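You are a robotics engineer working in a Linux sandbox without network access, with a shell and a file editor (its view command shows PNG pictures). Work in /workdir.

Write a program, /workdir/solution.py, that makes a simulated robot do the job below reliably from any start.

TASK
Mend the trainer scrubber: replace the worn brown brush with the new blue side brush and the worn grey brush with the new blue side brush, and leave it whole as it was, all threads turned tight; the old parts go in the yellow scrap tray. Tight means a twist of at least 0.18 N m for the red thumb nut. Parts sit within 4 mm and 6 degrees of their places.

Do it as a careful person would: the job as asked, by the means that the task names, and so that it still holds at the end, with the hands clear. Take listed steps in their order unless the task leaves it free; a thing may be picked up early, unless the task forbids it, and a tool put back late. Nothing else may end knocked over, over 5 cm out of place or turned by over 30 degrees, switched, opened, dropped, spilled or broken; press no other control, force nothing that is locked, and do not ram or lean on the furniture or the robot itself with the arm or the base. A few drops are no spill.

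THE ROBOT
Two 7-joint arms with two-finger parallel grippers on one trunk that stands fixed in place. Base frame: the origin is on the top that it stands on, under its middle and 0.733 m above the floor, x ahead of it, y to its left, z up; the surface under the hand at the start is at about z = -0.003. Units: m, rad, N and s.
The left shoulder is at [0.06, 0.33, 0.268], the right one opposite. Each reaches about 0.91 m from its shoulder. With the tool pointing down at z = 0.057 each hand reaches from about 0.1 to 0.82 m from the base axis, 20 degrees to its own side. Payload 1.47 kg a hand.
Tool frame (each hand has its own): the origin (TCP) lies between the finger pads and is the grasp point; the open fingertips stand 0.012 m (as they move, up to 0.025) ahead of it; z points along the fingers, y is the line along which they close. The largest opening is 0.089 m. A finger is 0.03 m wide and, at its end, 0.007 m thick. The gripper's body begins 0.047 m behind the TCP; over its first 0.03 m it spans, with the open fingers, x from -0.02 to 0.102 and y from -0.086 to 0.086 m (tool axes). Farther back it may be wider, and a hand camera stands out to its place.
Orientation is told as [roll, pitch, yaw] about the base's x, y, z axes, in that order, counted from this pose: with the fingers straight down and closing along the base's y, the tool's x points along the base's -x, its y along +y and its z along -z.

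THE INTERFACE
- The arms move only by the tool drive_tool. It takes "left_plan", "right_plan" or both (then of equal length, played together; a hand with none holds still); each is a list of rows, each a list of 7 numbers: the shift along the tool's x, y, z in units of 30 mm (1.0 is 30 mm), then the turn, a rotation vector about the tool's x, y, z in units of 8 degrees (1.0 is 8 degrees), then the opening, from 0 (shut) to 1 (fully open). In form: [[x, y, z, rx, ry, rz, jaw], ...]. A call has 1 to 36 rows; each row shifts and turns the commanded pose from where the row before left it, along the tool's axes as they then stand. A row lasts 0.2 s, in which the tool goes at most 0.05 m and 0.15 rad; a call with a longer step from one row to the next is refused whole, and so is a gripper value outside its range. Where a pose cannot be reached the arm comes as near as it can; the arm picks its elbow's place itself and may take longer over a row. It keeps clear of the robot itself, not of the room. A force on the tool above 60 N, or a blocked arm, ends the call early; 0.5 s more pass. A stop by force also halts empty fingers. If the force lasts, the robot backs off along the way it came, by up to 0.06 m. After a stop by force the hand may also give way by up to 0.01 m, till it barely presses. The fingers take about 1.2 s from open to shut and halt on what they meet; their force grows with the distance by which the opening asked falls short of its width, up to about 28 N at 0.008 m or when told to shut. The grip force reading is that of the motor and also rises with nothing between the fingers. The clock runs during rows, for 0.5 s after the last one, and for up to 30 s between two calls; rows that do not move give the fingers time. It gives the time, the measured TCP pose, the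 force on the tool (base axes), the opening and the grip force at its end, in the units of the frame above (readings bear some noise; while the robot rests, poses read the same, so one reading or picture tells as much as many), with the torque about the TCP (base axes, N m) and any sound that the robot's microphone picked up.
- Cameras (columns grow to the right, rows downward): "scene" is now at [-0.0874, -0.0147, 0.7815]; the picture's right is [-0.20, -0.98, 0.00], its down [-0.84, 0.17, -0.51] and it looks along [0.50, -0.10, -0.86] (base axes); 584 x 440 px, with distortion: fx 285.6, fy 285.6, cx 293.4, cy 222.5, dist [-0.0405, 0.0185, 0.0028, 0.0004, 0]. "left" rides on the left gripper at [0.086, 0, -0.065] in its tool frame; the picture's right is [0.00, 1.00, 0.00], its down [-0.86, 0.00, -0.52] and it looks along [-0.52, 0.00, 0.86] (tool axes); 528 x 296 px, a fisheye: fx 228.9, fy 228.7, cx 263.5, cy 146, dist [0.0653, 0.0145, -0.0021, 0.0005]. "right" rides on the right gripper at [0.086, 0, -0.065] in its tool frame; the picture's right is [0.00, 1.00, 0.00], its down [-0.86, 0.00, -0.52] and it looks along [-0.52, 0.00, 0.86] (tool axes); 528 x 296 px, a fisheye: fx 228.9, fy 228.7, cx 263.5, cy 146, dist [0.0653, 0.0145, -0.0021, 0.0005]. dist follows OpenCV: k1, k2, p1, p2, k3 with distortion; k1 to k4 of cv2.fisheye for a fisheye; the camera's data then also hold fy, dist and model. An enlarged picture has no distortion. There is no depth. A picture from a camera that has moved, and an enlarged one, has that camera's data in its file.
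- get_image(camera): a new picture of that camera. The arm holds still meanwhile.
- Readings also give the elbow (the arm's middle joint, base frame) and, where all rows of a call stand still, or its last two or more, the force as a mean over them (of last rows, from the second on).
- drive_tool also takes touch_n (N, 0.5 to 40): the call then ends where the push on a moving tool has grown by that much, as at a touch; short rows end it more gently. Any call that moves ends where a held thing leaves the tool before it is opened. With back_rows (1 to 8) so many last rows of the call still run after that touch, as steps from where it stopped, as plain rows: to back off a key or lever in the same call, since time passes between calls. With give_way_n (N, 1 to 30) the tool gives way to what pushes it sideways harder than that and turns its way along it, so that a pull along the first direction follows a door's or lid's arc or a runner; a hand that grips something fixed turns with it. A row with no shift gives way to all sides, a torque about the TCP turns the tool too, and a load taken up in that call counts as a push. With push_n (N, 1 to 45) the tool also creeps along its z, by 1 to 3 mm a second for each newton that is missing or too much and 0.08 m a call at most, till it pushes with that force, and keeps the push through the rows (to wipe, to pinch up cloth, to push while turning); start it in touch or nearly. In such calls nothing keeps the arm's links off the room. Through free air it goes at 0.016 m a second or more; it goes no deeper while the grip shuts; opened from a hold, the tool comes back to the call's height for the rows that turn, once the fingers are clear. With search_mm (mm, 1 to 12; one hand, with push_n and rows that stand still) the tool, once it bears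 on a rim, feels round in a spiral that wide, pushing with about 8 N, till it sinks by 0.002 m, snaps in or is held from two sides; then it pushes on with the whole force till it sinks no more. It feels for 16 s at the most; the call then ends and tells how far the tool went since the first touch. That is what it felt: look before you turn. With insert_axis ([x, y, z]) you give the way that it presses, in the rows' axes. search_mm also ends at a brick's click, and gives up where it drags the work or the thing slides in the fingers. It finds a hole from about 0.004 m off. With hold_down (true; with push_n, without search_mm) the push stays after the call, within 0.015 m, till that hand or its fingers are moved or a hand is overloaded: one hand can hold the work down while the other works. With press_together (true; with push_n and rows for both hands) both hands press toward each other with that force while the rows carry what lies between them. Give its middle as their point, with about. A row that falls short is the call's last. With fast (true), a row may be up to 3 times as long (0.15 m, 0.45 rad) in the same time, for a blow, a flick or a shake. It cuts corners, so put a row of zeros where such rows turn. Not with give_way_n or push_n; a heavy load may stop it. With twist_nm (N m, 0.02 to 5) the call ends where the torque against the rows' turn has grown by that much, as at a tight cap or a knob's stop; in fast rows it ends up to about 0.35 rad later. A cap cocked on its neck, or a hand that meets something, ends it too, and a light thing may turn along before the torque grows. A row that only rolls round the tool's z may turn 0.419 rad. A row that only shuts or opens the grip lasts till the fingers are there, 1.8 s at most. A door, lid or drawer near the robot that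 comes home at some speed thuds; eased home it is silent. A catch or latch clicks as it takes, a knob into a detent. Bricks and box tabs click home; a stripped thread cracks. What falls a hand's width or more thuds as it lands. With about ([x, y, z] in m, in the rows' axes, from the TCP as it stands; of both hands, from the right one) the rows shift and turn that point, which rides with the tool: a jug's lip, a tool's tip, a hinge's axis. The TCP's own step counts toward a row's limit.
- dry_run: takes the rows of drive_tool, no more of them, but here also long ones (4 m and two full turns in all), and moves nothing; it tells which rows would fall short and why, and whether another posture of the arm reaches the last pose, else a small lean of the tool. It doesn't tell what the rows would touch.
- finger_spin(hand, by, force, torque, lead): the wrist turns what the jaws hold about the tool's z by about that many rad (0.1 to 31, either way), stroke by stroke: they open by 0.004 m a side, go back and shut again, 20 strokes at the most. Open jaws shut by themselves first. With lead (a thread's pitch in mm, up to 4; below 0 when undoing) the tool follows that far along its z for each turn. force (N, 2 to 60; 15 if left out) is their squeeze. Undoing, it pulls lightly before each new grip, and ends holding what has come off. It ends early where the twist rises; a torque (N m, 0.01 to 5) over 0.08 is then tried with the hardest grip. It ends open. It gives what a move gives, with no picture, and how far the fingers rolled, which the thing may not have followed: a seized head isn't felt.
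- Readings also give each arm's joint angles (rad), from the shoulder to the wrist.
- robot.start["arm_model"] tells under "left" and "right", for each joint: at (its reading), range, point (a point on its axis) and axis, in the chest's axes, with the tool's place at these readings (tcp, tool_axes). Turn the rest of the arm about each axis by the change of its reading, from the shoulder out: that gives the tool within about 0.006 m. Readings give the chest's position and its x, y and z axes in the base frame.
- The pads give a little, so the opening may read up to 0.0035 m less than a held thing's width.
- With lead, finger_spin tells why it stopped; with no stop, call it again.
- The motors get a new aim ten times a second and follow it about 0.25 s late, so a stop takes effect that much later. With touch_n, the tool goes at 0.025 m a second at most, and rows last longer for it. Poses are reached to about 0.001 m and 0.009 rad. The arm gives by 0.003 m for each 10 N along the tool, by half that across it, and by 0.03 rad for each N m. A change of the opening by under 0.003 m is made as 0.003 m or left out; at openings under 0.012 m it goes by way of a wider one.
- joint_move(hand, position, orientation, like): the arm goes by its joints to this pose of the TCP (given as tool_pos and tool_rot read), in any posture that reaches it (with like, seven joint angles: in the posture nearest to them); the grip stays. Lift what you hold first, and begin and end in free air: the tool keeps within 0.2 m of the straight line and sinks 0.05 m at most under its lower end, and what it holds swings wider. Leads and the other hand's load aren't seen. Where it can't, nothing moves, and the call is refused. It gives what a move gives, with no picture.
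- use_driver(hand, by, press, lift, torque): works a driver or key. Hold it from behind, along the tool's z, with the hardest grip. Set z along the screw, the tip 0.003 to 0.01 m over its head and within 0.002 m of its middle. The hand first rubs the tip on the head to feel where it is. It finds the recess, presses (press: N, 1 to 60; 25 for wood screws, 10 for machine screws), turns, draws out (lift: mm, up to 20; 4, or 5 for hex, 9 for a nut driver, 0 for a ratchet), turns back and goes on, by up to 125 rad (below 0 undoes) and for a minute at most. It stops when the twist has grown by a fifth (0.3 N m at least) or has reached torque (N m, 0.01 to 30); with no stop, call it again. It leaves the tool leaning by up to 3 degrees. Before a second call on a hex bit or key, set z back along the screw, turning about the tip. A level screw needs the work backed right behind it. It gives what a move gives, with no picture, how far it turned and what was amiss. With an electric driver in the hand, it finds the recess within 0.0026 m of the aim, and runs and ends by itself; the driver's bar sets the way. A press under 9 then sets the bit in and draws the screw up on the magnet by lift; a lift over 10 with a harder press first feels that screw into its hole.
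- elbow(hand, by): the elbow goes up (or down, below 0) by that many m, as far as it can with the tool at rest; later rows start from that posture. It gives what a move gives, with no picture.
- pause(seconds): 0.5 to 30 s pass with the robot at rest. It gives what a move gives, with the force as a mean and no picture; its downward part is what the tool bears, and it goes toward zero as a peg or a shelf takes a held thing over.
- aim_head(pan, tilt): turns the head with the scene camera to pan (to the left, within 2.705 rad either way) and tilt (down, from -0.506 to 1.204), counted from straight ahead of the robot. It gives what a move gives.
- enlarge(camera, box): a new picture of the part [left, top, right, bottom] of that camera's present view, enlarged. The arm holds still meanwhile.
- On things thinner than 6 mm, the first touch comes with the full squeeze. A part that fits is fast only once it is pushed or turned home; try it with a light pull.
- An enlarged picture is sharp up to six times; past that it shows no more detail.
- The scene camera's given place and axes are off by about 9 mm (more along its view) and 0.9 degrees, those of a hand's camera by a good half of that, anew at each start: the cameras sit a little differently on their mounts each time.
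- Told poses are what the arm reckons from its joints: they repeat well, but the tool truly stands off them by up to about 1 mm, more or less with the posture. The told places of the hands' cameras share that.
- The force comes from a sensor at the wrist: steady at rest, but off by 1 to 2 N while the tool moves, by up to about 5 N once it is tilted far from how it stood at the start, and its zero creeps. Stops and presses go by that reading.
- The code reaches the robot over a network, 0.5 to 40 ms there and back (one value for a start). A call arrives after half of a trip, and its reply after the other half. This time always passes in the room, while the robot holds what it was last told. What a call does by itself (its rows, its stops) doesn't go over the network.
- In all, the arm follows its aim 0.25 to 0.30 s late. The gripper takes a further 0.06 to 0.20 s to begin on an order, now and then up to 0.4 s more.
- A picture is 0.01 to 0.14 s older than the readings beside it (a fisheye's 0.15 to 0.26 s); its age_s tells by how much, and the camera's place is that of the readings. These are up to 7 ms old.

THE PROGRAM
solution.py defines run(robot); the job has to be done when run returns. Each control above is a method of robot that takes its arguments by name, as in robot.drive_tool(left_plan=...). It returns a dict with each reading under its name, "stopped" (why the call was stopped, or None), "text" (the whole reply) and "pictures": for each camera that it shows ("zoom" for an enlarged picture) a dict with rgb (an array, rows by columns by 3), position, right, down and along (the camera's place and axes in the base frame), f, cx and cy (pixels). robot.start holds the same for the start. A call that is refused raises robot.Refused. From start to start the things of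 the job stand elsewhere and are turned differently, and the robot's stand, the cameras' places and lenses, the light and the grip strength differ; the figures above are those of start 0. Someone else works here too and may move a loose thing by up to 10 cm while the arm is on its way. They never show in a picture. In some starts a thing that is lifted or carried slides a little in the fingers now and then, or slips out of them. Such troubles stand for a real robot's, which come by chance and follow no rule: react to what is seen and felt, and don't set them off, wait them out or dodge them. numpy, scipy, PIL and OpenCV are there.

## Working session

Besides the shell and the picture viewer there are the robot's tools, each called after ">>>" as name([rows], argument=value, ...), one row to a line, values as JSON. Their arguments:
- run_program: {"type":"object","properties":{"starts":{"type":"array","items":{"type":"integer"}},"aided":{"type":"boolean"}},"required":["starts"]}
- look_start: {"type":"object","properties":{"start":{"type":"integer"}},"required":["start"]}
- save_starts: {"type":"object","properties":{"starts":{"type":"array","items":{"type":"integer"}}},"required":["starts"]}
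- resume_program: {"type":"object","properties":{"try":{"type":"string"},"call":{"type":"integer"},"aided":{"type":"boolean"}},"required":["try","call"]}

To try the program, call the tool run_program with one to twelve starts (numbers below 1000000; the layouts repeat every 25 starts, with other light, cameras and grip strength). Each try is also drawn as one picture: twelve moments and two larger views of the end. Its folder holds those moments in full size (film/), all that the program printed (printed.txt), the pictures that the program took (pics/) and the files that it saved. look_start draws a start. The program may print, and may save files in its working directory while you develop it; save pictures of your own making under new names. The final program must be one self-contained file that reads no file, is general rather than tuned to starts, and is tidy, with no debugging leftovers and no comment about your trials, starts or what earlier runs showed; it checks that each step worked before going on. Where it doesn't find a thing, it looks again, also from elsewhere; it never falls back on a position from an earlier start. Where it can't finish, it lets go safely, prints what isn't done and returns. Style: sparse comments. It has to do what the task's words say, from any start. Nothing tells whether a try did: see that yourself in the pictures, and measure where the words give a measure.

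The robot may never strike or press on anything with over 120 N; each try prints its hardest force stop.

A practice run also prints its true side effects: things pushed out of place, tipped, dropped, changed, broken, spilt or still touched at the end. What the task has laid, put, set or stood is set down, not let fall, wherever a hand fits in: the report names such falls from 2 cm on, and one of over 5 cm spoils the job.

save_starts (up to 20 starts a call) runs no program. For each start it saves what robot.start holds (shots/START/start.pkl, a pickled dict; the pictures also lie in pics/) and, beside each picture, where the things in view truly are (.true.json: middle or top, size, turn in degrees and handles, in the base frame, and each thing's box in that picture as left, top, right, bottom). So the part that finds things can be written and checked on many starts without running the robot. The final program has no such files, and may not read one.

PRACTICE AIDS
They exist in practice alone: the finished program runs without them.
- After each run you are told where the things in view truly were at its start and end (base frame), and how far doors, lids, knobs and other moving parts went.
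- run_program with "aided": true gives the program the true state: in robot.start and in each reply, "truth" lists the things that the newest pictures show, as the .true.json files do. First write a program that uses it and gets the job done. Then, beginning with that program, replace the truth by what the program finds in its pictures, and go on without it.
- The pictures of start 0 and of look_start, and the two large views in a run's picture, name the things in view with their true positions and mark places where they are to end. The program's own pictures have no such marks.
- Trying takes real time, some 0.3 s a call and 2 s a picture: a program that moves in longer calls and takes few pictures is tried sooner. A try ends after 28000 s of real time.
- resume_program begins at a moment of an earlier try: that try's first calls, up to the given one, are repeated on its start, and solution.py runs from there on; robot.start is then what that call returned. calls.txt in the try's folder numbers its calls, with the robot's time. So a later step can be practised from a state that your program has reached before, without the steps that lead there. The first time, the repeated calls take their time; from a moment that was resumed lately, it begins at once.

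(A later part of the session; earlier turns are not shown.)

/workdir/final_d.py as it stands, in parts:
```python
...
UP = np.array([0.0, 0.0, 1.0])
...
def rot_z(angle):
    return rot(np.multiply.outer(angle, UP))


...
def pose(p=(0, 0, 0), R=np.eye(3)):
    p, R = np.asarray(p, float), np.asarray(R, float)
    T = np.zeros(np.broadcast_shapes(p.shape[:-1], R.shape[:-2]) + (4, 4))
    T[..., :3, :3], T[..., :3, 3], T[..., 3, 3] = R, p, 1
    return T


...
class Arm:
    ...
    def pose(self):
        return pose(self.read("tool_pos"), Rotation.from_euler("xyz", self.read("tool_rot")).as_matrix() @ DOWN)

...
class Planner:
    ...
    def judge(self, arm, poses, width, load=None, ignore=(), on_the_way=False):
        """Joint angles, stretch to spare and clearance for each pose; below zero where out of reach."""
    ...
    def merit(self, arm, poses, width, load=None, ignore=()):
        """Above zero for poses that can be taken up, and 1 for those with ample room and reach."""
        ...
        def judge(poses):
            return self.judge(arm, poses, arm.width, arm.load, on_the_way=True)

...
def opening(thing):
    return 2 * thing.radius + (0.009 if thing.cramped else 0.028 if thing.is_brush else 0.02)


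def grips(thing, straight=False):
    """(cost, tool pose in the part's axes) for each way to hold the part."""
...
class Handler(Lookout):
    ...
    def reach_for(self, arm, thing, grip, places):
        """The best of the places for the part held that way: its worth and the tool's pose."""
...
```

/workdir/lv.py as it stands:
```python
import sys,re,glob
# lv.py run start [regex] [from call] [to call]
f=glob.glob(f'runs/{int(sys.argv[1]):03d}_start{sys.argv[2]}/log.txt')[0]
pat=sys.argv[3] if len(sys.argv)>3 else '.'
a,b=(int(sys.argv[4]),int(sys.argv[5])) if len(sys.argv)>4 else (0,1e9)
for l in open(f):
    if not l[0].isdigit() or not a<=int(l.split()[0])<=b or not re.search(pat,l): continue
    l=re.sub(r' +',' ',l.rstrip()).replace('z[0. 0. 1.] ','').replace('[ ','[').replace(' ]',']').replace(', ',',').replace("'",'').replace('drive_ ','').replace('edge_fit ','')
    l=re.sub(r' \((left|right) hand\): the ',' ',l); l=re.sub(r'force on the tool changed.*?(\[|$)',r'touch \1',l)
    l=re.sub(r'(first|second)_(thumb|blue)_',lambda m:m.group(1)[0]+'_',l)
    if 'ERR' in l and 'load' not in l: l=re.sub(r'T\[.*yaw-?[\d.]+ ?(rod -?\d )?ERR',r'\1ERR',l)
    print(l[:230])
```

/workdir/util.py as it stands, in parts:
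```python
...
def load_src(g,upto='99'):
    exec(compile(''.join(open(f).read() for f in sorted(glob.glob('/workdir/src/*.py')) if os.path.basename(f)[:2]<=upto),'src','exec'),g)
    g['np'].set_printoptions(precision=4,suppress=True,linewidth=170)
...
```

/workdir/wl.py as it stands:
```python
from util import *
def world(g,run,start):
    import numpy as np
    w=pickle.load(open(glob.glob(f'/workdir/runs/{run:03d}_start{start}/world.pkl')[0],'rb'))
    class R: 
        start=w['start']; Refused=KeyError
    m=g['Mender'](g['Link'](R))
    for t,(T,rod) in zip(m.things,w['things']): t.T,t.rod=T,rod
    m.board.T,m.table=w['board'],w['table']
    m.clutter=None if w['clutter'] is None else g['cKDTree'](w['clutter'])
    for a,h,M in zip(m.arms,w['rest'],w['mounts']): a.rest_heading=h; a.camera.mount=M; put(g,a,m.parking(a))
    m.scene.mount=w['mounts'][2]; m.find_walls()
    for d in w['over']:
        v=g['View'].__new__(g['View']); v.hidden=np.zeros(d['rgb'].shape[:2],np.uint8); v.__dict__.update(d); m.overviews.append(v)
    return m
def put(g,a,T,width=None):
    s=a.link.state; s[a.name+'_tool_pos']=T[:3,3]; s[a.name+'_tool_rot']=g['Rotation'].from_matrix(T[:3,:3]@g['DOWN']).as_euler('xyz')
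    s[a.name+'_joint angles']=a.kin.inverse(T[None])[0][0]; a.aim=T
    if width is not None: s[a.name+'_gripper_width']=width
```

View /workdir/pics/m.png

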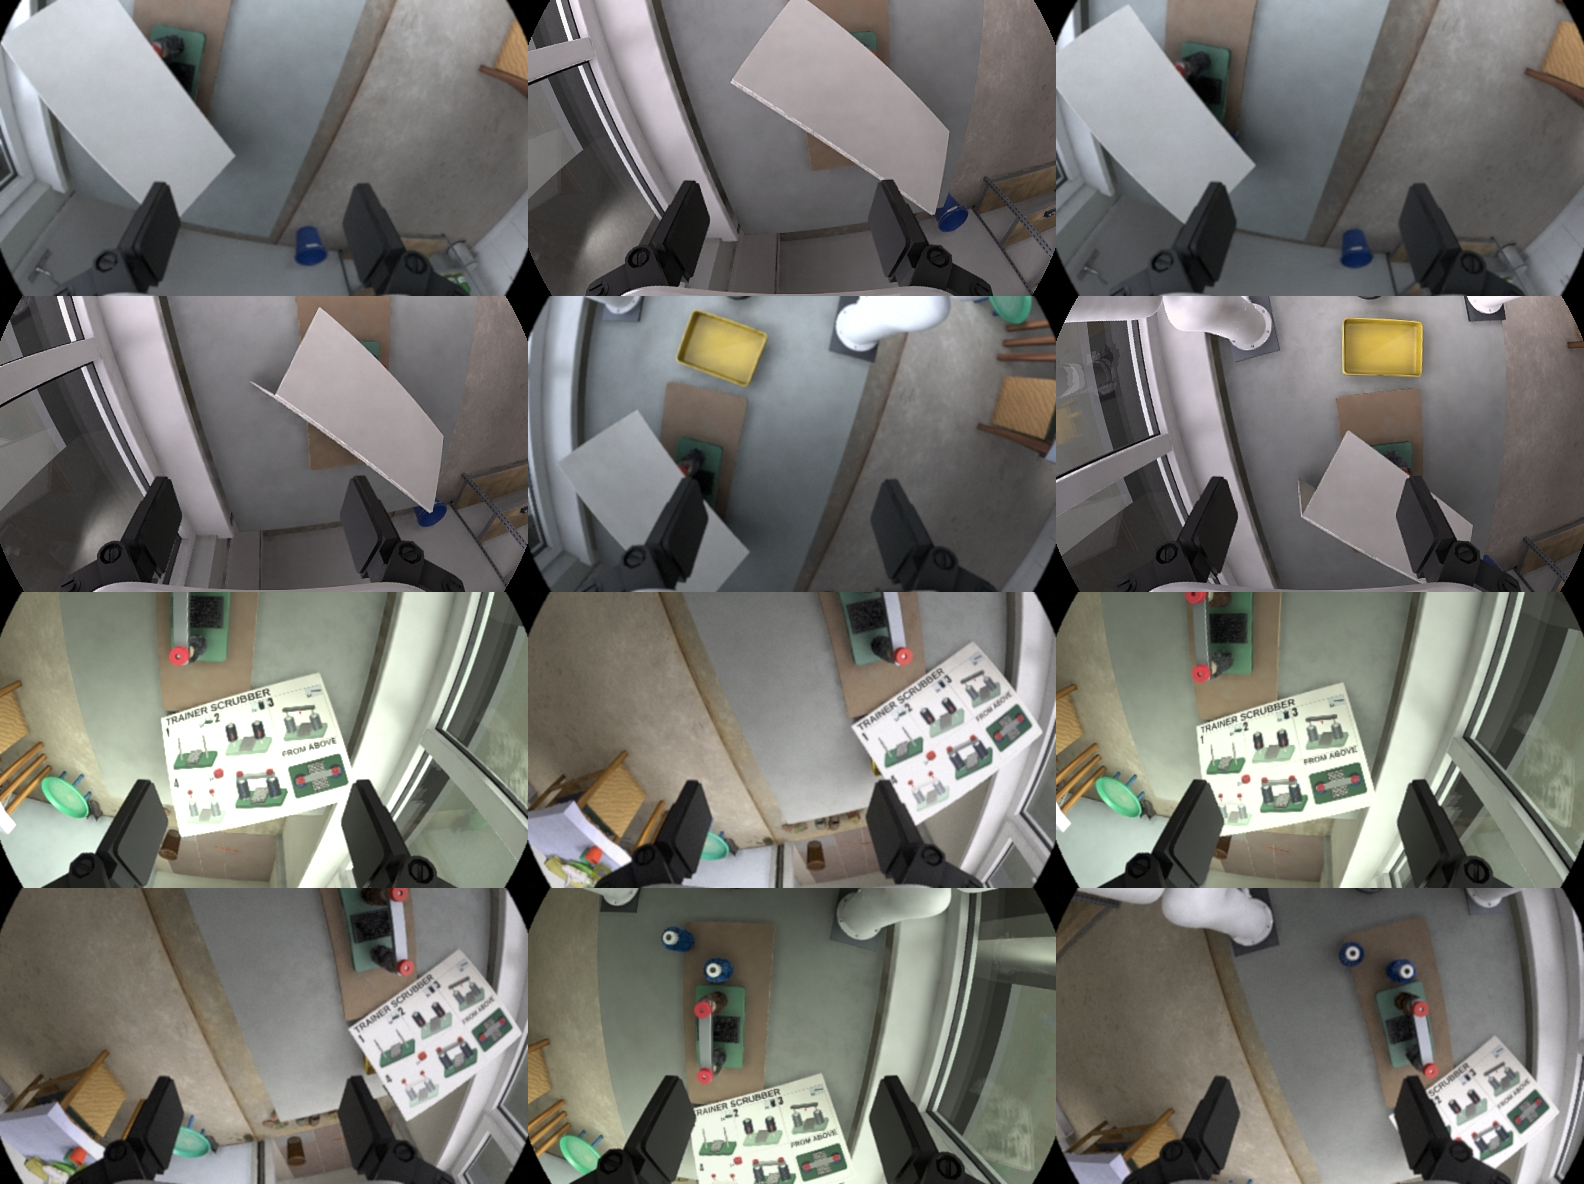

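```bash
cd /workdir && cmp solution.py final_d.py; ls runs/045_start228; sed -n '1,3p;200,203p' runs/045_start228/calls.txt | cut -c1-250; for d in runs/04[567]_start*; do echo "$d $(grep -c -i -E 'left the tool|thud|crack' $d/calls.txt) pause1.5:$(grep -c -E 'pause.*1\.5' $d/calls.txt)"; done 2>&1 | tr '\n' ';'
```

```text
calls.txt
film
film.png
pics
printed.txt
solution.py
1 1.2 s drive_tool
2 2.8 s drive_tool
3 3.9 s pause
200 297.4 s drive_tool
201 298.7 s drive_tool
202 301.5 s drive_tool
203 302.6 s drive_tool
runs/045_start221 0 pause1.5:0;runs/045_start222 0 pause1.5:0;runs/045_start224 0 pause1.5:0;runs/045_start225 0 pause1.5:0;runs/045_start226 0 pause1.5:0;runs/045_start227 0 pause1.5:0;runs/045_start228 0 pause1.5:0;runs/045_start229 0 pause1.5:0;runs/045_start231 0 pause1.5:0;runs/045_start232 0 pause1.5:0;runs/046_start233 0 pause1.5:0;runs/046_start234 0 pause1.5:0;runs/046_start236 0 pause1.5:0;runs/046_start237 0 pause1.5:0;runs/046_start238 0 pause1.5:0;runs/046_start240 0 pause1.5:0;runs/046_start241 0 pause1.5:0;runs/046_start242 0 pause1.5:0;runs/046_start243 0 pause1.5:0;runs/046_start244 0 pause1.5:0;runs/046_start245 0 pause1.5:0;runs/046_start246 0 pause1.5:0;runs/047_start135 0 pause1.5:0;runs/047_start164 0 pause1.5:0;runs/047_start235 0 pause1.5:0;runs/047_start239 0 pause1.5:0;
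```

>>> run_program(starts=[247,248,249,250,251,252,253,254,255,256,257,258])

```text
start 247: the program ran to its end; ended at 1078 s after 730 calls; force stops 0; side effects: none; picture: runs/048_start247/film.png
truly, at the start (base frame, m): trainer scrubber base middle [0.356, 0.121, 0.08], turned -95.0 degrees; silver tie bar middle [0.356, 0.121, 0.134], turned -95.0 degrees; blue side brush middle [0.336, 0.371, 0.056], turned 81.0 degrees; blue side brush middle [0.398, 0.276, 0.056], turned -78.0 degrees; red thumb nut middle [0.362, 0.193, 0.15], turned -95.0 degrees; red thumb nut middle [0.349, 0.05, 0.15], turned -95.0 degrees; worn brown brush middle [0.362, 0.193, 0.074], turned -95.0 degrees; worn grey brush middle [0.349, 0.05, 0.074], turned -95.0 degrees; scrap tray top [0.348, -0.266, -0.003], turned -89.0 degrees; scrubber work board middle [0.367, 0.13, -0.001], turned -95.0 degrees; yellow scrap tray middle [0.348, -0.266, 0.013], turned -89.0 degrees; scrubber leaflet middle [0.631, 0.052, 0.126], turned -90.0 degrees
truly, at the end (base frame, m): trainer scrubber base middle [0.356, 0.121, 0.08], turned -95.0 degrees; silver tie bar middle [0.356, 0.12, 0.134], turned -95.0 degrees; blue side brush middle [0.35, 0.049, 0.074], turned 23.0 degrees; blue side brush middle [0.363, 0.192, 0.074], turned -35.0 degrees; red thumb nut middle [0.363, 0.193, 0.15], turned -168.0 degrees; red thumb nut middle [0.35, 0.049, 0.15], turned 174.0 degrees; worn brown brush middle [0.293, -0.265, 0.048], turned 164.0 degrees; worn grey brush middle [0.402, -0.265, 0.048], turned -134.0 degrees; scrap tray top [0.348, -0.266, -0.003], turned -89.0 degrees
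The scrubber is mended.

start 248: the program ran to its end; ended at 1056 s after 664 calls; force stops 0; side effects: none; picture: runs/048_start248/film.png
truly, at the start (base frame, m): trainer scrubber base middle [0.477, -0.035, 0.086], turned -4.0 degrees; silver tie bar middle [0.476, -0.035, 0.14], turned -5.0 degrees; blue side brush middle [0.28, -0.226, 0.026], turned -179.0 degrees; blue side brush middle [0.336, -0.063, 0.062], turned 64.0 degrees; red thumb nut middle [0.405, -0.03, 0.156], turned 121.0 degrees; red thumb nut middle [0.549, -0.04, 0.158], turned 128.0 degrees; worn brown brush middle [0.405, -0.03, 0.08], turned -5.0 degrees; worn grey brush middle [0.549, -0.04, 0.08], turned -4.0 degrees; scrap tray top [0.866, -0.042, 0.003], turned 15.0 degrees; scrubber leaflet middle [0.191, 0.141, 0.08], turned 19.0 degrees; scrubber work board middle [0.467, -0.025, 0.005], turned -4.0 degrees
truly, at the end (base frame, m): trainer scrubber base middle [0.478, -0.036, 0.086], turned -4.0 degrees; silver tie bar middle [0.478, -0.035, 0.14], turned -4.0 degrees; blue side brush middle [0.55, -0.041, 0.08], turned 86.0 degrees; blue side brush middle [0.406, -0.031, 0.08], turned 130.0 degrees; red thumb nut middle [0.406, -0.03, 0.156], turned 27.0 degrees; red thumb nut middle [0.549, -0.041, 0.156], turned -176.0 degrees; worn brown brush middle [0.83, 0.004, 0.054], turned -61.0 degrees; worn grey brush middle [0.859, -0.1, 0.054], turned -44.0 degrees; scrap tray top [0.866, -0.042, 0.003], turned 15.0 degrees
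The scrubber is mended.

start 249: the program ran to its end; ended at 1023 s after 663 calls; force stops 0; side effects: none; picture: runs/048_start249/film.png
truly, at the start (base frame, m): trainer scrubber base middle [0.476, -0.027, 0.084], turned -5.0 degrees; silver tie bar middle [0.476, -0.027, 0.138], turned -5.0 degrees; blue side brush middle [0.229, -0.05, 0.06], turned 23.0 degrees; blue side brush middle [0.288, -0.154, 0.048], turned 40.0 degrees; red thumb nut middle [0.405, -0.021, 0.154], turned 93.0 degrees; red thumb nut middle [0.548, -0.033, 0.154], turned -5.0 degrees; worn brown brush middle [0.405, -0.021, 0.078], turned -5.0 degrees; worn grey brush middle [0.548, -0.033, 0.078], turned -5.0 degrees; scrap tray top [0.858, -0.03, 0.002], turned 12.0 degrees; scrubber leaflet middle [0.542, 0.275, 0.13], turned -5.0 degrees; scrubber work board middle [0.467, -0.016, 0.004], turned -5.0 degrees
truly, at the end (base frame, m): trainer scrubber base middle [0.477, -0.027, 0.084], turned -5.0 degrees; silver tie bar middle [0.477, -0.028, 0.138], turned -5.0 degrees; blue side brush middle [0.549, -0.032, 0.078], turned -19.0 degrees; blue side brush middle [0.405, -0.021, 0.078], turned -81.0 degrees; red thumb nut middle [0.405, -0.021, 0.154], turned 23.0 degrees; red thumb nut middle [0.548, -0.033, 0.154], turned -89.0 degrees; worn brown brush middle [0.825, 0.018, 0.052], turned 87.0 degrees; worn grey brush middle [0.845, -0.089, 0.052], turned 42.0 degrees; scrap tray top [0.858, -0.03, 0.002], turned 12.0 degrees; scrubber leaflet middle [0.542, 0.275, 0.13], turned -5.0 degrees
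The scrubber is mended.

start 250: the program ran to its end; ended at 998 s after 645 calls; force stops 0; side effects: none; picture: runs/048_start250/film.png
truly, at the start (base frame, m): trainer scrubber base middle [0.568, -0.037, 0.083], turned 175.0 degrees; silver tie bar middle [0.568, -0.037, 0.137], turned 175.0 degrees; blue side brush middle [0.799, -0.009, 0.059], turned -159.0 degrees; blue side brush middle [0.732, -0.089, 0.059], turned 157.0 degrees; red thumb nut middle [0.639, -0.044, 0.154], turned -49.0 degrees; red thumb nut middle [0.496, -0.03, 0.154], turned 137.0 degrees; worn brown brush middle [0.639, -0.044, 0.077], turned 175.0 degrees; worn grey brush middle [0.496, -0.03, 0.077], turned 175.0 degrees; scrap tray top [0.188, -0.005, 0.001], turned -157.0 degrees; scrubber leaflet middle [0.539, -0.317, 0.129], turned 170.0 degrees; yellow scrap tray middle [0.188, -0.005, 0.017], turned -157.0 degrees; scrubber work board middle [0.577, -0.048, 0.003], turned 175.0 degrees
truly, at the end (base frame, m): trainer scrubber base middle [0.568, -0.037, 0.083], turned 175.0 degrees; silver tie bar middle [0.569, -0.037, 0.137], turned 175.0 degrees; blue side brush middle [0.64, -0.043, 0.077], turned -133.0 degrees; blue side brush middle [0.497, -0.031, 0.077], turned -155.0 degrees; red thumb nut middle [0.64, -0.043, 0.153], turned -125.0 degrees; red thumb nut middle [0.497, -0.03, 0.153], turned 168.0 degrees; worn brown brush middle [0.169, 0.048, 0.051], turned -142.0 degrees; worn grey brush middle [0.209, -0.057, 0.051], turned 142.0 degrees; scrap tray top [0.188, -0.005, 0.001], turned -157.0 degrees; scrubber leaflet middle [0.539, -0.317, 0.129], turned 170.0 degrees
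The scrubber is mended.

start 251: the program ran to its end; ended at 990 s after 645 calls; force stops 0; side effects: none; picture: runs/048_start251/film.png
truly, at the start (base frame, m): trainer scrubber base middle [0.517, -0.011, 0.08], turned 180.0 degrees; silver tie bar middle [0.517, -0.011, 0.134], turned 180.0 degrees; blue side brush middle [0.794, 0.168, 0.021], turned -9.0 degrees; blue side brush middle [0.68, -0.046, 0.056], turned 118.0 degrees; red thumb nut middle [0.589, -0.011, 0.15], turned 5.0 degrees; red thumb nut middle [0.445, -0.011, 0.152], turned 131.0 degrees; worn brown brush middle [0.589, -0.011, 0.074], turned 180.0 degrees; worn grey brush middle [0.445, -0.011, 0.074], turned 180.0 degrees; scrap tray top [0.157, -0.019, -0.003], turned -177.0 degrees; scrubber leaflet middle [0.561, -0.281, 0.126], turned -178.0 degrees; scrubber work board middle [0.527, -0.021, -0.001], turned 180.0 degrees; yellow scrap tray middle [0.157, -0.019, 0.013], turned -177.0 degrees
truly, at the end (base frame, m): trainer scrubber base middle [0.517, -0.011, 0.08], turned 180.0 degrees; silver tie bar middle [0.517, -0.011, 0.134], turned 180.0 degrees; blue side brush middle [0.59, -0.011, 0.074], turned -153.0 degrees; blue side brush middle [0.446, -0.01, 0.074], turned 153.0 degrees; red thumb nut middle [0.589, -0.011, 0.15], turned -118.0 degrees; red thumb nut middle [0.445, -0.011, 0.15], turned -43.0 degrees; worn brown brush middle [0.159, -0.072, 0.048], turned 128.0 degrees; worn grey brush middle [0.155, 0.035, 0.048], turned 168.0 degrees; scrap tray top [0.157, -0.02, -0.003], turned -177.0 degrees; scrubber leaflet middle [0.561, -0.281, 0.126], turned -178.0 degrees
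The scrubber is mended.

start 252: the program ran to its end; ended at 1112 s after 673 calls; force stops 0; side effects: none; picture: runs/048_start252/film.png
truly, at the start (base frame, m): trainer scrubber base middle [0.474, -0.005, 0.078], turned -3.0 degrees; silver tie bar middle [0.474, -0.005, 0.132], turned -3.0 degrees; blue side brush middle [0.225, -0.047, 0.054], turned 11.0 degrees; blue side brush middle [0.314, -0.13, 0.044], turned 78.0 degrees; red thumb nut middle [0.402, -0.001, 0.148], turned -3.0 degrees; red thumb nut middle [0.546, -0.009, 0.149], turned -74.0 degrees; worn brown brush middle [0.402, -0.001, 0.072], turned -3.0 degrees; worn grey brush middle [0.546, -0.009, 0.072], turned -3.0 degrees; scrap tray top [0.825, -0.042, -0.004], turned -5.0 degrees; scrubber leaflet middle [0.582, 0.273, 0.124], turned -3.0 degrees; scrubber work board middle [0.465, 0.005, -0.002], turned -3.0 degrees
truly, at the end (base frame, m): trainer scrubber base middle [0.474, -0.006, 0.078], turned -3.0 degrees; silver tie bar middle [0.475, -0.006, 0.132], turned -3.0 degrees; blue side brush middle [0.546, -0.009, 0.072], turned 104.0 degrees; blue side brush middle [0.402, -0.001, 0.072], turned 99.0 degrees; red thumb nut middle [0.403, -0.002, 0.148], turned -83.0 degrees; red thumb nut middle [0.546, -0.01, 0.148], turned -80.0 degrees; worn brown brush middle [0.821, -0.096, 0.046], turned -84.0 degrees; worn grey brush middle [0.807, 0.014, 0.046], turned -20.0 degrees; scrap tray top [0.826, -0.042, -0.004], turned -5.0 degrees; scrubber leaflet middle [0.582, 0.273, 0.124], turned -3.0 degrees
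The scrubber is mended.

start 253: the program ran to its end; ended at 970 s after 636 calls; force stops 0; side effects: none; picture: runs/048_start253/film.png
truly, at the start (base frame, m): trainer scrubber base middle [0.509, -0.071, 0.078], turned 173.0 degrees; silver tie bar middle [0.509, -0.071, 0.132], turned 173.0 degrees; blue side brush middle [0.708, -0.05, 0.054], turned 173.0 degrees; blue side brush middle [0.722, 0.041, 0.042], turned -32.0 degrees; red thumb nut middle [0.58, -0.079, 0.148], turned 14.0 degrees; red thumb nut middle [0.438, -0.062, 0.148], turned 173.0 degrees; worn brown brush middle [0.58, -0.079, 0.072], turned 173.0 degrees; worn grey brush middle [0.438, -0.062, 0.072], turned 173.0 degrees; scrap tray top [0.148, -0.077, -0.005], turned 161.0 degrees; scrubber leaflet middle [0.491, -0.343, 0.124], turned 170.0 degrees; scrubber work board middle [0.518, -0.082, -0.003], turned 173.0 degrees
truly, at the end (base frame, m): trainer scrubber base middle [0.509, -0.071, 0.078], turned 173.0 degrees; silver tie bar middle [0.51, -0.071, 0.132], turned 172.0 degrees; blue side brush middle [0.438, -0.062, 0.072], turned 145.0 degrees; blue side brush middle [0.58, -0.079, 0.072], turned -87.0 degrees; red thumb nut middle [0.581, -0.079, 0.148], turned 94.0 degrees; red thumb nut middle [0.438, -0.062, 0.148], turned 87.0 degrees; worn brown brush middle [0.167, -0.025, 0.046], turned -169.0 degrees; worn grey brush middle [0.13, -0.129, 0.046], turned -109.0 degrees; scrap tray top [0.148, -0.077, -0.005], turned 161.0 degrees; scrubber leaflet middle [0.491, -0.343, 0.124], turned 170.0 degrees
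The scrubber is mended.

start 254: the program ran to its end; ended at 989 s after 628 calls; force stops 0; side effects: none; picture: runs/048_start254/film.png
truly, at the start (base frame, m): trainer scrubber base middle [0.499, 0.07, 0.085], turned 7.0 degrees; silver tie bar middle [0.499, 0.07, 0.139], turned 7.0 degrees; blue side brush middle [0.287, -0.056, 0.061], turned 89.0 degrees; blue side brush middle [0.359, -0.124, 0.025], turned 175.0 degrees; red thumb nut middle [0.428, 0.062, 0.156], turned -8.0 degrees; red thumb nut middle [0.571, 0.078, 0.155], turned -166.0 degrees; worn brown brush middle [0.428, 0.062, 0.079], turned 7.0 degrees; worn grey brush middle [0.571, 0.078, 0.079], turned 7.0 degrees; scrap tray top [0.877, 0.156, 0.002], turned 4.0 degrees; scrubber leaflet middle [0.392, 0.33, 0.131], turned 13.0 degrees; scrubber work board middle [0.488, 0.079, 0.004], turned 7.0 degrees
truly, at the end (base frame, m): trainer scrubber base middle [0.499, 0.07, 0.085], turned 6.0 degrees; silver tie bar middle [0.5, 0.07, 0.139], turned 6.0 degrees; blue side brush middle [0.428, 0.063, 0.079], turned 119.0 degrees; blue side brush middle [0.571, 0.078, 0.079], turned 97.0 degrees; red thumb nut middle [0.428, 0.062, 0.155], turned 62.0 degrees; red thumb nut middle [0.571, 0.078, 0.155], turned -166.0 degrees; worn brown brush middle [0.853, 0.209, 0.053], turned -41.0 degrees; worn grey brush middle [0.86, 0.1, 0.053], turned 139.0 degrees; scrap tray top [0.878, 0.156, 0.002], turned 4.0 degrees; scrubber leaflet middle [0.392, 0.33, 0.131], turned 13.0 degrees
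The scrubber is mended.

start 255: the program ran to its end; ended at 1049 s after 668 calls; force stops 0; side effects: none; picture: runs/048_start255/film.png
truly, at the start (base frame, m): trainer scrubber base middle [0.281, -0.183, 0.084], turned -40.0 degrees; silver tie bar middle [0.281, -0.183, 0.138], turned -40.0 degrees; blue side brush middle [0.027, -0.22, 0.025], turned 141.0 degrees; blue side brush middle [0.411, -0.259, 0.06], turned 160.0 degrees; red thumb nut middle [0.226, -0.137, 0.156], turned -84.0 degrees; red thumb nut middle [0.336, -0.229, 0.154], turned -40.0 degrees; worn brown brush middle [0.226, -0.137, 0.078], turned -40.0 degrees; worn grey brush middle [0.336, -0.229, 0.078], turned -40.0 degrees; scrubber work board middle [0.28, -0.169, 0.003], turned -40.0 degrees; yellow scrap tray middle [0.558, -0.402, 0.017], turned -34.0 degrees; scrubber leaflet middle [0.533, -0.032, 0.13], turned -39.0 degrees
truly, at the end (base frame, m): trainer scrubber base middle [0.281, -0.184, 0.084], turned -40.0 degrees; silver tie bar middle [0.281, -0.184, 0.138], turned -39.0 degrees; blue side brush middle [0.336, -0.23, 0.078], turned 81.0 degrees; blue side brush middle [0.226, -0.138, 0.078], turned -144.0 degrees; red thumb nut middle [0.225, -0.138, 0.154], turned 113.0 degrees; red thumb nut middle [0.336, -0.23, 0.154], turned 178.0 degrees; worn brown brush middle [0.527, -0.448, 0.052], turned -110.0 degrees; worn grey brush middle [0.588, -0.357, 0.052], turned -64.0 degrees; scrap tray top [0.558, -0.402, 0.001], turned -34.0 degrees; scrubber leaflet middle [0.533, -0.032, 0.13], turned -39.0 degrees
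The scrubber is mended.

start 256: the program ran to its end; ended at 949 s after 603 calls; force stops 0; side effects: none; picture: runs/048_start256/film.png
truly, at the start (base frame, m): trainer scrubber base middle [0.515, -0.064, 0.081], turned 174.0 degrees; silver tie bar middle [0.515, -0.064, 0.135], turned 174.0 degrees; blue side brush middle [0.73, 0.015, 0.057], turned 48.0 degrees; blue side brush middle [0.703, -0.138, 0.057], turned 174.0 degrees; red thumb nut middle [0.587, -0.071, 0.152], turned 48.0 degrees; red thumb nut middle [0.443, -0.056, 0.152], turned -151.0 degrees; worn brown brush middle [0.587, -0.071, 0.075], turned 174.0 degrees; worn grey brush middle [0.443, -0.056, 0.075], turned 174.0 degrees; scrap tray top [0.161, -0.055, -0.002], turned 179.0 degrees; scrubber leaflet middle [0.471, -0.333, 0.127], turned 176.0 degrees; scrubber work board middle [0.524, -0.075, 0.0], turned 174.0 degrees; yellow scrap tray middle [0.161, -0.055, 0.014], turned 179.0 degrees
truly, at the end (base frame, m): trainer scrubber base middle [0.515, -0.064, 0.081], turned 174.0 degrees; silver tie bar middle [0.516, -0.065, 0.135], turned 174.0 degrees; blue side brush middle [0.444, -0.057, 0.075], turned -111.0 degrees; blue side brush middle [0.587, -0.071, 0.075], turned 177.0 degrees; red thumb nut middle [0.587, -0.072, 0.151], turned 145.0 degrees; red thumb nut middle [0.444, -0.057, 0.151], turned -98.0 degrees; worn brown brush middle [0.163, -0.002, 0.049], turned -121.0 degrees; worn grey brush middle [0.158, -0.11, 0.049], turned 163.0 degrees; scrap tray top [0.161, -0.055, -0.002], turned 179.0 degrees; scrubber leaflet middle [0.471, -0.333, 0.127], turned 176.0 degrees
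The scrubber is mended.

start 257: the program ran to its end; ended at 937 s after 605 calls; force stops 0; side effects: none; picture: runs/048_start257/film.png
truly, at the start (base frame, m): trainer scrubber base middle [0.407, 0.036, 0.077], turned 3.0 degrees; silver tie bar middle [0.407, 0.036, 0.131], turned 3.0 degrees; blue side brush middle [0.173, -0.076, 0.053], turned 63.0 degrees; blue side brush middle [0.199, 0.095, 0.053], turned 38.0 degrees; red thumb nut middle [0.335, 0.033, 0.147], turned 3.0 degrees; red thumb nut middle [0.479, 0.039, 0.147], turned 3.0 degrees; worn brown brush middle [0.335, 0.033, 0.071], turned 3.0 degrees; worn grey brush middle [0.479, 0.039, 0.071], turned 3.0 degrees; scrap tray top [0.788, 0.048, -0.006], turned 26.0 degrees; scrubber leaflet middle [0.407, 0.313, 0.123], turned 1.0 degrees
truly, at the end (base frame, m): trainer scrubber base middle [0.409, 0.045, 0.077], turned -2.0 degrees; silver tie bar middle [0.409, 0.044, 0.131], turned -2.0 degrees; blue side brush middle [0.481, 0.043, 0.071], turned 105.0 degrees; blue side brush middle [0.337, 0.047, 0.071], turned 7.0 degrees; red thumb nut middle [0.337, 0.047, 0.147], turned -90.0 degrees; red thumb nut middle [0.481, 0.043, 0.147], turned -72.0 degrees; worn brown brush middle [0.764, 0.097, 0.045], turned -64.0 degrees; worn grey brush middle [0.811, -0.004, 0.045], turned -34.0 degrees; scrap tray top [0.788, 0.048, -0.006], turned 26.0 degrees; scrubber leaflet middle [0.407, 0.313, 0.123], turned 1.0 degrees
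The scrubber is mended.

start 258: the program ran to its end; ended at 698 s after 464 calls; force stops 0; side effects: none; picture: runs/048_start258/film.png
truly, at the start (base frame, m): trainer scrubber base middle [0.303, -0.191, 0.082], turned -40.0 degrees; silver tie bar middle [0.303, -0.191, 0.136], turned -40.0 degrees; blue side brush middle [0.075, -0.09, 0.058], turned -124.0 degrees; blue side brush middle [0.158, -0.127, 0.058], turned 165.0 degrees; red thumb nut middle [0.247, -0.145, 0.153], turned -68.0 degrees; red thumb nut middle [0.358, -0.237, 0.152], turned -40.0 degrees; worn brown brush middle [0.247, -0.145, 0.076], turned -40.0 degrees; worn grey brush middle [0.358, -0.237, 0.076], turned -40.0 degrees; scrap tray top [0.627, -0.419, -0.001], turned -61.0 degrees; scrubber leaflet middle [0.545, -0.01, 0.128], turned -37.0 degrees; scrubber work board middle [0.301, -0.177, 0.001], turned -40.0 degrees; yellow scrap tray middle [0.627, -0.419, 0.015], turned -61.0 degrees
truly, at the end (base frame, m): trainer scrubber base middle [0.303, -0.191, 0.082], turned -40.0 degrees; silver tie bar middle [0.137, 0.206, 0.003], turned 50.0 degrees; blue side brush middle [0.358, -0.236, 0.076], turned -79.0 degrees; blue side brush middle [0.248, -0.144, 0.076], turned 154.0 degrees; red thumb nut middle [0.201, -0.003, 0.016], turned 10.0 degrees; red thumb nut middle [0.279, 0.061, 0.004], turned 143.0 degrees; worn brown brush middle [0.675, -0.394, 0.05], turned -76.0 degrees; worn grey brush middle [0.578, -0.445, 0.05], turned -76.0 degrees; scrap tray top [0.627, -0.419, -0.001], turned -61.0 degrees; scrubber leaflet middle [0.545, -0.01, 0.128], turned -37.0 degrees
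Stopped: no hand gets at the tie bar. Not done: put the tie bar back; screw the first thumb nut on tight; screw the second thumb nut on tight.
```

```bash
cd /workdir && cat src/*.py exp/dbg.py > solution.py; python -c "import solution"; rm -f log.txt
```

```text
(no output)
```

>>> run_program(starts=[258,257], aided=true)

```text
start 258: the program ran to its end; ended at 1003 s after 636 calls; force stops 1, the hardest at 60 N; side effects: none; picture: runs/049_start258/film.png
truly, at the start (base frame, m): trainer scrubber base middle [0.303, -0.191, 0.082], turned -40.0 degrees; silver tie bar middle [0.303, -0.191, 0.136], turned -40.0 degrees; blue side brush middle [0.075, -0.09, 0.058], turned -124.0 degrees; blue side brush middle [0.158, -0.127, 0.058], turned 165.0 degrees; red thumb nut middle [0.247, -0.145, 0.153], turned -68.0 degrees; red thumb nut middle [0.358, -0.237, 0.152], turned -40.0 degrees; worn brown brush middle [0.247, -0.145, 0.076], turned -40.0 degrees; worn grey brush middle [0.358, -0.237, 0.076], turned -40.0 degrees; scrap tray top [0.627, -0.419, -0.001], turned -61.0 degrees; scrubber leaflet middle [0.545, -0.01, 0.128], turned -37.0 degrees; scrubber work board middle [0.301, -0.177, 0.001], turned -40.0 degrees; yellow scrap tray middle [0.627, -0.419, 0.015], turned -61.0 degrees
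truly, at the end (base frame, m): trainer scrubber base middle [0.303, -0.19, 0.082], turned -40.0 degrees; silver tie bar middle [0.302, -0.19, 0.136], turned -40.0 degrees; blue side brush middle [0.358, -0.236, 0.076], turned -77.0 degrees; blue side brush middle [0.248, -0.144, 0.076], turned 103.0 degrees; red thumb nut middle [0.248, -0.144, 0.152], turned -121.0 degrees; red thumb nut middle [0.358, -0.236, 0.152], turned -120.0 degrees; worn brown brush middle [0.676, -0.393, 0.05], turned -75.0 degrees; worn grey brush middle [0.579, -0.445, 0.05], turned -77.0 degrees; scrap tray top [0.627, -0.419, -0.001], turned -61.0 degrees; scrubber leaflet middle [0.545, -0.01, 0.128], turned -37.0 degrees
The scrubber is mended.

start 257: the program ran to its end; ended at 933 s after 592 calls; force stops 0; side effects: none; picture: runs/049_start257/film.png
truly, at the start (base frame, m): trainer scrubber base middle [0.407, 0.036, 0.077], turned 3.0 degrees; silver tie bar middle [0.407, 0.036, 0.131], turned 3.0 degrees; blue side brush middle [0.173, -0.076, 0.053], turned 63.0 degrees; blue side brush middle [0.199, 0.095, 0.053], turned 38.0 degrees; red thumb nut middle [0.335, 0.033, 0.147], turned 3.0 degrees; red thumb nut middle [0.479, 0.039, 0.147], turned 3.0 degrees; worn brown brush middle [0.335, 0.033, 0.071], turned 3.0 degrees; worn grey brush middle [0.479, 0.039, 0.071], turned 3.0 degrees; scrap tray top [0.788, 0.048, -0.006], turned 26.0 degrees; scrubber leaflet middle [0.407, 0.313, 0.123], turned 1.0 degrees
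truly, at the end (base frame, m): trainer scrubber base middle [0.408, 0.038, 0.077], turned 4.0 degrees; silver tie bar middle [0.408, 0.038, 0.131], turned 4.0 degrees; blue side brush middle [0.479, 0.043, 0.071], turned 127.0 degrees; blue side brush middle [0.336, 0.033, 0.071], turned 7.0 degrees; red thumb nut middle [0.336, 0.033, 0.147], turned -87.0 degrees; red thumb nut middle [0.479, 0.044, 0.147], turned -83.0 degrees; worn brown brush middle [0.766, 0.095, 0.045], turned -64.0 degrees; worn grey brush middle [0.81, -0.006, 0.045], turned -32.0 degrees; scrap tray top [0.788, 0.048, -0.006], turned 26.0 degrees; scrubber leaflet middle [0.407, 0.313, 0.123], turned 1.0 degrees
The scrubber is mended.
```

View /workdir/runs/048_start258/film.png

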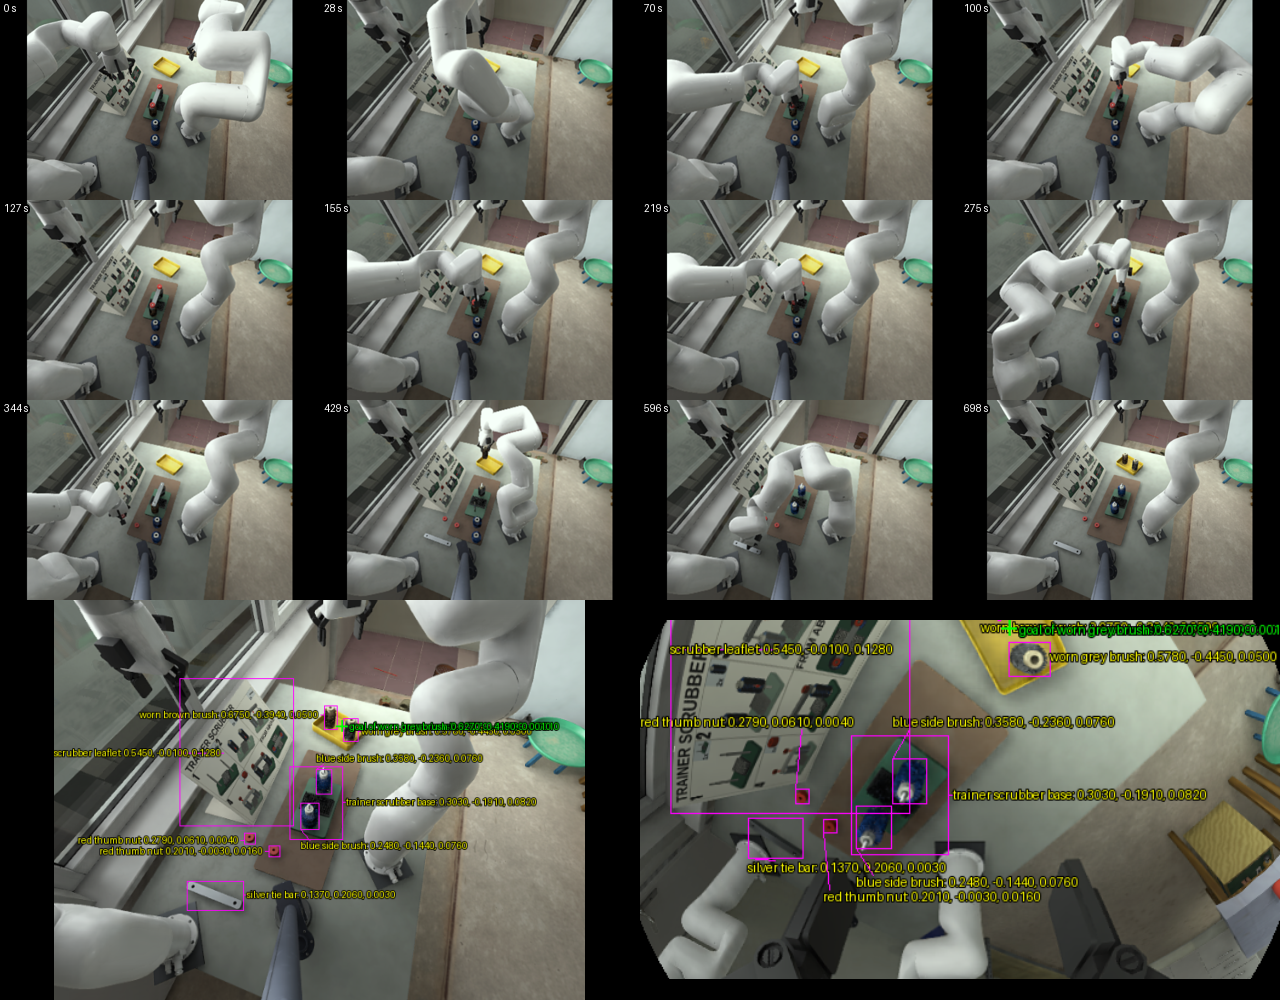

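```bash
cd /workdir && python lv.py 49 258 '!!|force' | cut -c1-260 | head -20; echo; python lv.py 49 257 '!!' | cut -c1-200 | head; cat > t_u.py <<'EOF'
from wl import *
load_src(globals())
np.set_printoptions(precision=3,suppress=True,linewidth=200)
m=world(globals(),49,258); print(m.walls, [a.rest_heading for a in m.arms])
for t,r in zip(m.new,(-1,1)): t.rod=r; t.T=m.seat(t,r)
for t,p in zip(m.worn,([0.675,-0.394,0.05],[0.578,-0.445,0.05])): t.rod=0; t.T=pose(p)
for t,p in zip(m.nuts,([0.201,-0.003,0.016],[0.279,0.061,0.004])): t.rod=0; t.T=pose(p)
b=m.bar; b.rod=0; b.T=pose([0.137,0.206,0.003],rot_z(np.radians(50)))
seat=(m.seat(b,1)[None],0)
for cost,g in grips(b):
    print(round(cost,2),[round(m.reach_for(a,b,g,(b.T[None],0))[0],2) for a in m.arms],[round(m.reach_for(a,b,g,seat)[0],2) for a in m.arms])
g=grips(b)[0][1]
for a in m.arms:
  for up in 0,0.09:
    P=b.T@pose(R=rot_z([0,np.pi]))@g@pose(-UP*up)
    q,spare,room=m.judge(a,P,opening(b),ignore=[b]); print(a.name,up,q[:,[1,5,6]].ravel(),spare,room,m.merit(a,P,opening(b),ignore=[b]))
EOF
python t_u.py
```

```text
50 69s . l {touch_n: 3.5} [0.2481,-0.1446,0.1861] F [-0.2,0.2,0.7] T [0.01,-0.01,-0.01] w 0.014 j [0.251,1.23] row 13 touch 
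75 103s . r {touch_n: 3.5} [0.358,-0.2381,0.1852] F [-0.2,-0.1,1.0] T [0.01,0.05,0.01] w 0.0137 j [0.227,0.19] row 13 touch 
86 118s . r {touch_n: 3.5} [0.3025,-0.191,0.1682] F [0.1,0.0,0.2] T [-0.02,0.02,0.0] w 0.0144 j [0.325,1.021] row 15 touch 
150 216s . l {touch_n: 3.5} [0.2477,-0.1441,0.1787] F [-0.1,-0.1,-0.2] T [0.01,-0.01,-0.02] w 0.0313 j [0.283,2.187] row 3 touch 
159 232s . l {} [0.1883,-0.0189,0.1188] F [0.0,0.1,-0.7] T [-0.01,0.0,-0.02] w 0.031 j [0.339,1.534] row 12 force on the tool passed its limit at 60 N (the readings are from after the
159 232s !! travel the left arm was stopped on its way: stopped in row 12 force on the tool passed its limit at 60 N (the readings are from after the stop); the commanded pose is now the measured one
159 232s !! carry the left arm was stopped on its way: stopped in row 12 force on the tool passed its limit at 60 N (the readings are from after the stop); the commanded pose is now the measured one
159 232s !! set_aside the left arm was stopped on its way: stopped in row 12 force on the tool passed its limit at 60 N (the readings are from after the stop); the commanded pose is now the measured one
159 232s !! unscrew the left arm was stopped on its way: stopped in row 12 force on the tool passed its limit at 60 N (the readings are from after the stop); the commanded pose is now the measured one
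161 236s . l {touch_n: 10} [0.1894,-0.0191,0.1156] F [-0.2,0.1,-0.2] T [-0.02,-0.02,-0.02] w 0.031 j [0.339,1.531] row 1 touch 
161 236s !! travel the left arm was stopped on its way: stopped in row 1 touch 
161 236s !! carry the left arm was stopped on its way: stopped in row 1 touch 
161 236s !! set_aside the left arm was stopped on its way: stopped in row 1 touch 
161 236s !! recover the left arm was stopped on its way: stopped in row 1 touch 
167 246s . l {touch_n: 3.5} [0.1876,-0.017,0.0485] F [0.0,0.5,0.9] T [-0.05,0.0,-0.02] w 0.031 j [0.358,1.628] row 6 touch 
169 247s !! set_down something is in the way of the first thumb nut
169 247s !! set_aside something is in the way of the first thumb nut
169 247s !! recover something is in the way of the first thumb nut
178 266s . l {touch_n: 3.5} [0.4824,-0.1313,0.0282] F [0.1,0.0,0.2] T [-0.03,0.0,0.0] w 0.031 j [0.244,-1.318] row 7 touch 
249 386s . l {touch_n: 3.5} [0.5422,-0.182,0.0248] F [0.1,0.1,0.3] T [-0.04,-0.01,-0.01] w 0.0317 j [-0.019,-1.454] row 7 touch 

38 49s !! WALLGAP left 0.011 [1.1 -0.199 -0.428]
501 776s !! BASE [1. 2. 0.]
[(array([0.64 , 0.769, 0.   ]), np.float64(0.499109714633039))] [np.float64(-0.5499999999999999), np.float64(0.0)]
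0.0 [np.float64(-inf), np.float64(-inf)] [np.float64(1.0), np.float64(0.87)]
0.45 [np.float64(-inf), np.float64(-inf)] [np.float64(1.0), np.float64(0.93)]
0.45 [np.float64(-inf), np.float64(-inf)] [np.float64(0.88), np.float64(0.91)]
0.6 [np.float64(-inf), np.float64(-inf)] [np.float64(0.99), np.float64(0.83)]
0.6 [np.float64(-inf), np.float64(-inf)] [np.float64(0.95), np.float64(0.81)]
0.7 [np.float64(-inf), np.float64(-inf)] [np.float64(0.89), np.float64(0.84)]
0.7 [np.float64(-inf), np.float64(-inf)] [np.float64(0.84), np.float64(0.83)]
0.8 [np.float64(-inf), np.float64(-inf)] [np.float64(0.99), np.float64(0.85)]
0.8 [np.float64(-inf), np.float64(-inf)] [np.float64(0.95), np.float64(0.86)]
0.9 [np.float64(-inf), np.float64(-inf)] [np.float64(-inf), np.float64(0.36)]
0.9 [np.float64(-inf), np.float64(-inf)] [np.float64(-inf), np.float64(-inf)]
left 0 [-0.991  0.73  -1.253 -0.991  0.73   1.888] [-1. -1.] [-1. -1.] [-1. -1.]
left 0.09 [-1.415  1.33  -1.253 -1.415  1.33   1.888] [-1. -1.] [-1. -1.] [-1. -1.]
right 0 [ 0.538  0.657 -2.586  0.538  0.657  0.556] [0.183 0.183] [-0.044 -0.044] [-1. -1.]
right 0.09 [ 0.37   0.865 -2.586  0.37   0.865  0.556] [0.174 0.174] [-0.031 -0.031] [-1. -1.]
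```

```bash
cd /workdir && python lv.py 49 258 . 151 172 | cut -c1-210 | head -40; grep -c . runs/049_start258/log.txt; grep -E 'WALLGAP|LEANT|SOUND' runs/049_start258/log.txt | head; ls runs/049_start258/pics | grep -E '^(2[0-9][0-9]).*png' | tr '\n' ' ' | cut -c1-400; ls runs/049_start258/film; cat pc.py
```

```text
154 224s . l {twist_nm: 0.4} [0.2476,-0.1433,0.1797] F [0.2,-0.8,-0.4] T [-0.02,0.0,-0.02] w 0.0313 j [0.311,2.197]
155 226s . l {touch_n: 3.5} [0.2477,-0.1435,0.1873] F [-0.1,0.0,-0.5] T [0.0,-0.01,-0.02] w 0.0313 j [0.312,2.192]
155 226s > lift left
156 227s . l {touch_n: 10} [0.2476,-0.1433,0.1974] F [-0.2,0.0,-0.5] T [0.0,-0.02,-0.02] w 0.0313 j [0.314,2.189]
156 227s > measure_load left
158 228s < nut_edges = (T[0.2476 -0.1433 0.1786] z[-0.001 -0.002 1.] yaw-125.1,0.4456)
158 228s < nut_edges = (T[0.2466 -0.1442 0.1772] z[0.013 0.019 1.] yaw-125.1,0.5888)
158 228s < measure_load = True T[-0.0012 -0.0003 0.0202] z[0.018 -0. -1.] yaw-180.0ERR nut [-0.4 -0.2 -0.8] yaw 130.9 tilt 1/1.3
158 228s > set_aside left
158 228s > carry left (arr(24,4,4),arr(24,)) 0.03
158 228s > travel left T[0.1881 -0.0171 0.066] z[0.017 0.006 -1.] yaw20.2
159 232s . l {} [0.1883,-0.0189,0.1188] F [0.0,0.1,-0.7] T [-0.01,0.0,-0.02] w 0.031 j [0.339,1.534] row 12 force on the tool passed its limit at 60 N (the readings are from after the
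159 232s !! travel the left arm was stopped on its way: stopped in row 12 force on the tool passed its limit at 60 N (the readings are from after the stop); the commanded pose is now the measured one
159 232s !! carry the left arm was stopped on its way: stopped in row 12 force on the tool passed its limit at 60 N (the readings are from after the stop); the commanded pose is now the measured one
159 232s !! set_aside the left arm was stopped on its way: stopped in row 12 force on the tool passed its limit at 60 N (the readings are from after the stop); the commanded pose is now the measured one
159 232s !! unscrew the left arm was stopped on its way: stopped in row 12 force on the tool passed its limit at 60 N (the readings are from after the stop); the commanded pose is now the measured one
159 232s > recover
160 234s > back_out left
160 234s < back_out = True
160 234s > set_aside left
160 234s > carry left (arr(24,4,4),arr(24,)) 0.03
160 234s > travel left T[0.1881 -0.0171 0.066] z[0.017 0.006 -1.] yaw20.2
161 236s . l {touch_n: 10} [0.1894,-0.0191,0.1156] F [-0.2,0.1,-0.2] T [-0.02,-0.02,-0.02] w 0.031 j [0.339,1.531] row 1 touch 
161 236s !! travel the left arm was stopped on its way: stopped in row 1 touch 
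161 236s !! carry the left arm was stopped on its way: stopped in row 1 touch 
161 236s !! set_aside the left arm was stopped on its way: stopped in row 1 touch 
161 236s !! recover the left arm was stopped on its way: stopped in row 1 touch 
161 236s > recover
162 238s > back_out left
162 238s < back_out = True
162 238s > set_aside left
162 238s > carry left (arr(24,4,4),arr(24,)) 0.03
162 238s > travel left T[0.1881 -0.0171 0.066] z[0.017 0.006 -1.] yaw20.2
163 242s . l {touch_n: 10} [0.1874,-0.0168,0.0661] F [-0.1,0.2,-0.7] T [-0.03,0.0,-0.01] w 0.031 j [0.36,1.597]
163 242s < carry = T[0.1872 -0.0171 0.0158] z[0. -0. 1.] yaw-159.8
163 242s > set_down left T[0.1872 -0.0171 0.0158] z[0. -0. 1.] yaw-159.8
163 242s > measure_load left
165 243s < nut_edges = (T[0.1866 -0.0168 0.0457] z[-0. 0.002 1.] yaw-159.6,0.1689)
165 243s < nut_edges = (T[0.1892 -0.0158 0.0457] z[0. 0.002 1.] yaw-159.6,0.2587)
165 243s < measure_load = False T[-0.0012 -0.0003 0.0202] z[0.018 -0. -1.] yaw-180.0ERR nut [-1.4 0.1 -1.] yaw 132.4 tilt 24/0.1
654
205_zoom.png 210_zoom.png 215_zoom.png 219_zoom.png 220_zoom.png 221_zoom.png 224_zoom.png 227_zoom.png 277_zoom.png 282_zoom.png 288_zoom.png 293_zoom.png 297_zoom.png 298_zoom.png 299_zoom.png 
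00_0s.png
01_41s.png
02_86s.png
03_126s.png
04_175s.png
05_246s.png
06_307s.png
07_426s.png
08_586s.png
09_727s.png
10_872s.png
11_1003s.png
import sys,glob,re
from util import *
# picture file of a call: pc(run,start,call)
def pc(run,start,call):
    d=glob.glob(f'/workdir/runs/{int(run):03d}_start{start}')[0]
    calls=[int(l.split()[0]) for l in open(d+'/calls.txt') if l.split()[-1] in('get_image','enlarge')]
    fs=[f for f in sorted(glob.glob(d+'/pics/*.png')) if not f.split('/')[-1].startswith('000_')]
    fs.sort(key=lambda f:int(f.split('/')[-1].split('_')[0]))
    calls=calls[len(calls)-len(fs):]
    return fs[max(i for i,c in enumerate(calls) if c<=int(call))]
if __name__=='__main__':
    import cv2
    cols,sc=int(sys.argv[1]),float(sys.argv[2])
    fs=[pc(*a.split(':')) for a in sys.argv[3:]]
    print([f.split('/')[-1] for f in fs])
    ims=[cv2.imread(f) for f in fs]
    grid([cv2.resize(i,None,fx=min(528/i.shape[1],400/i.shape[0]),fy=min(528/i.shape[1],400/i.shape[0]),interpolation=cv2.INTER_AREA) for i in ims],cols,sc=sc)
```

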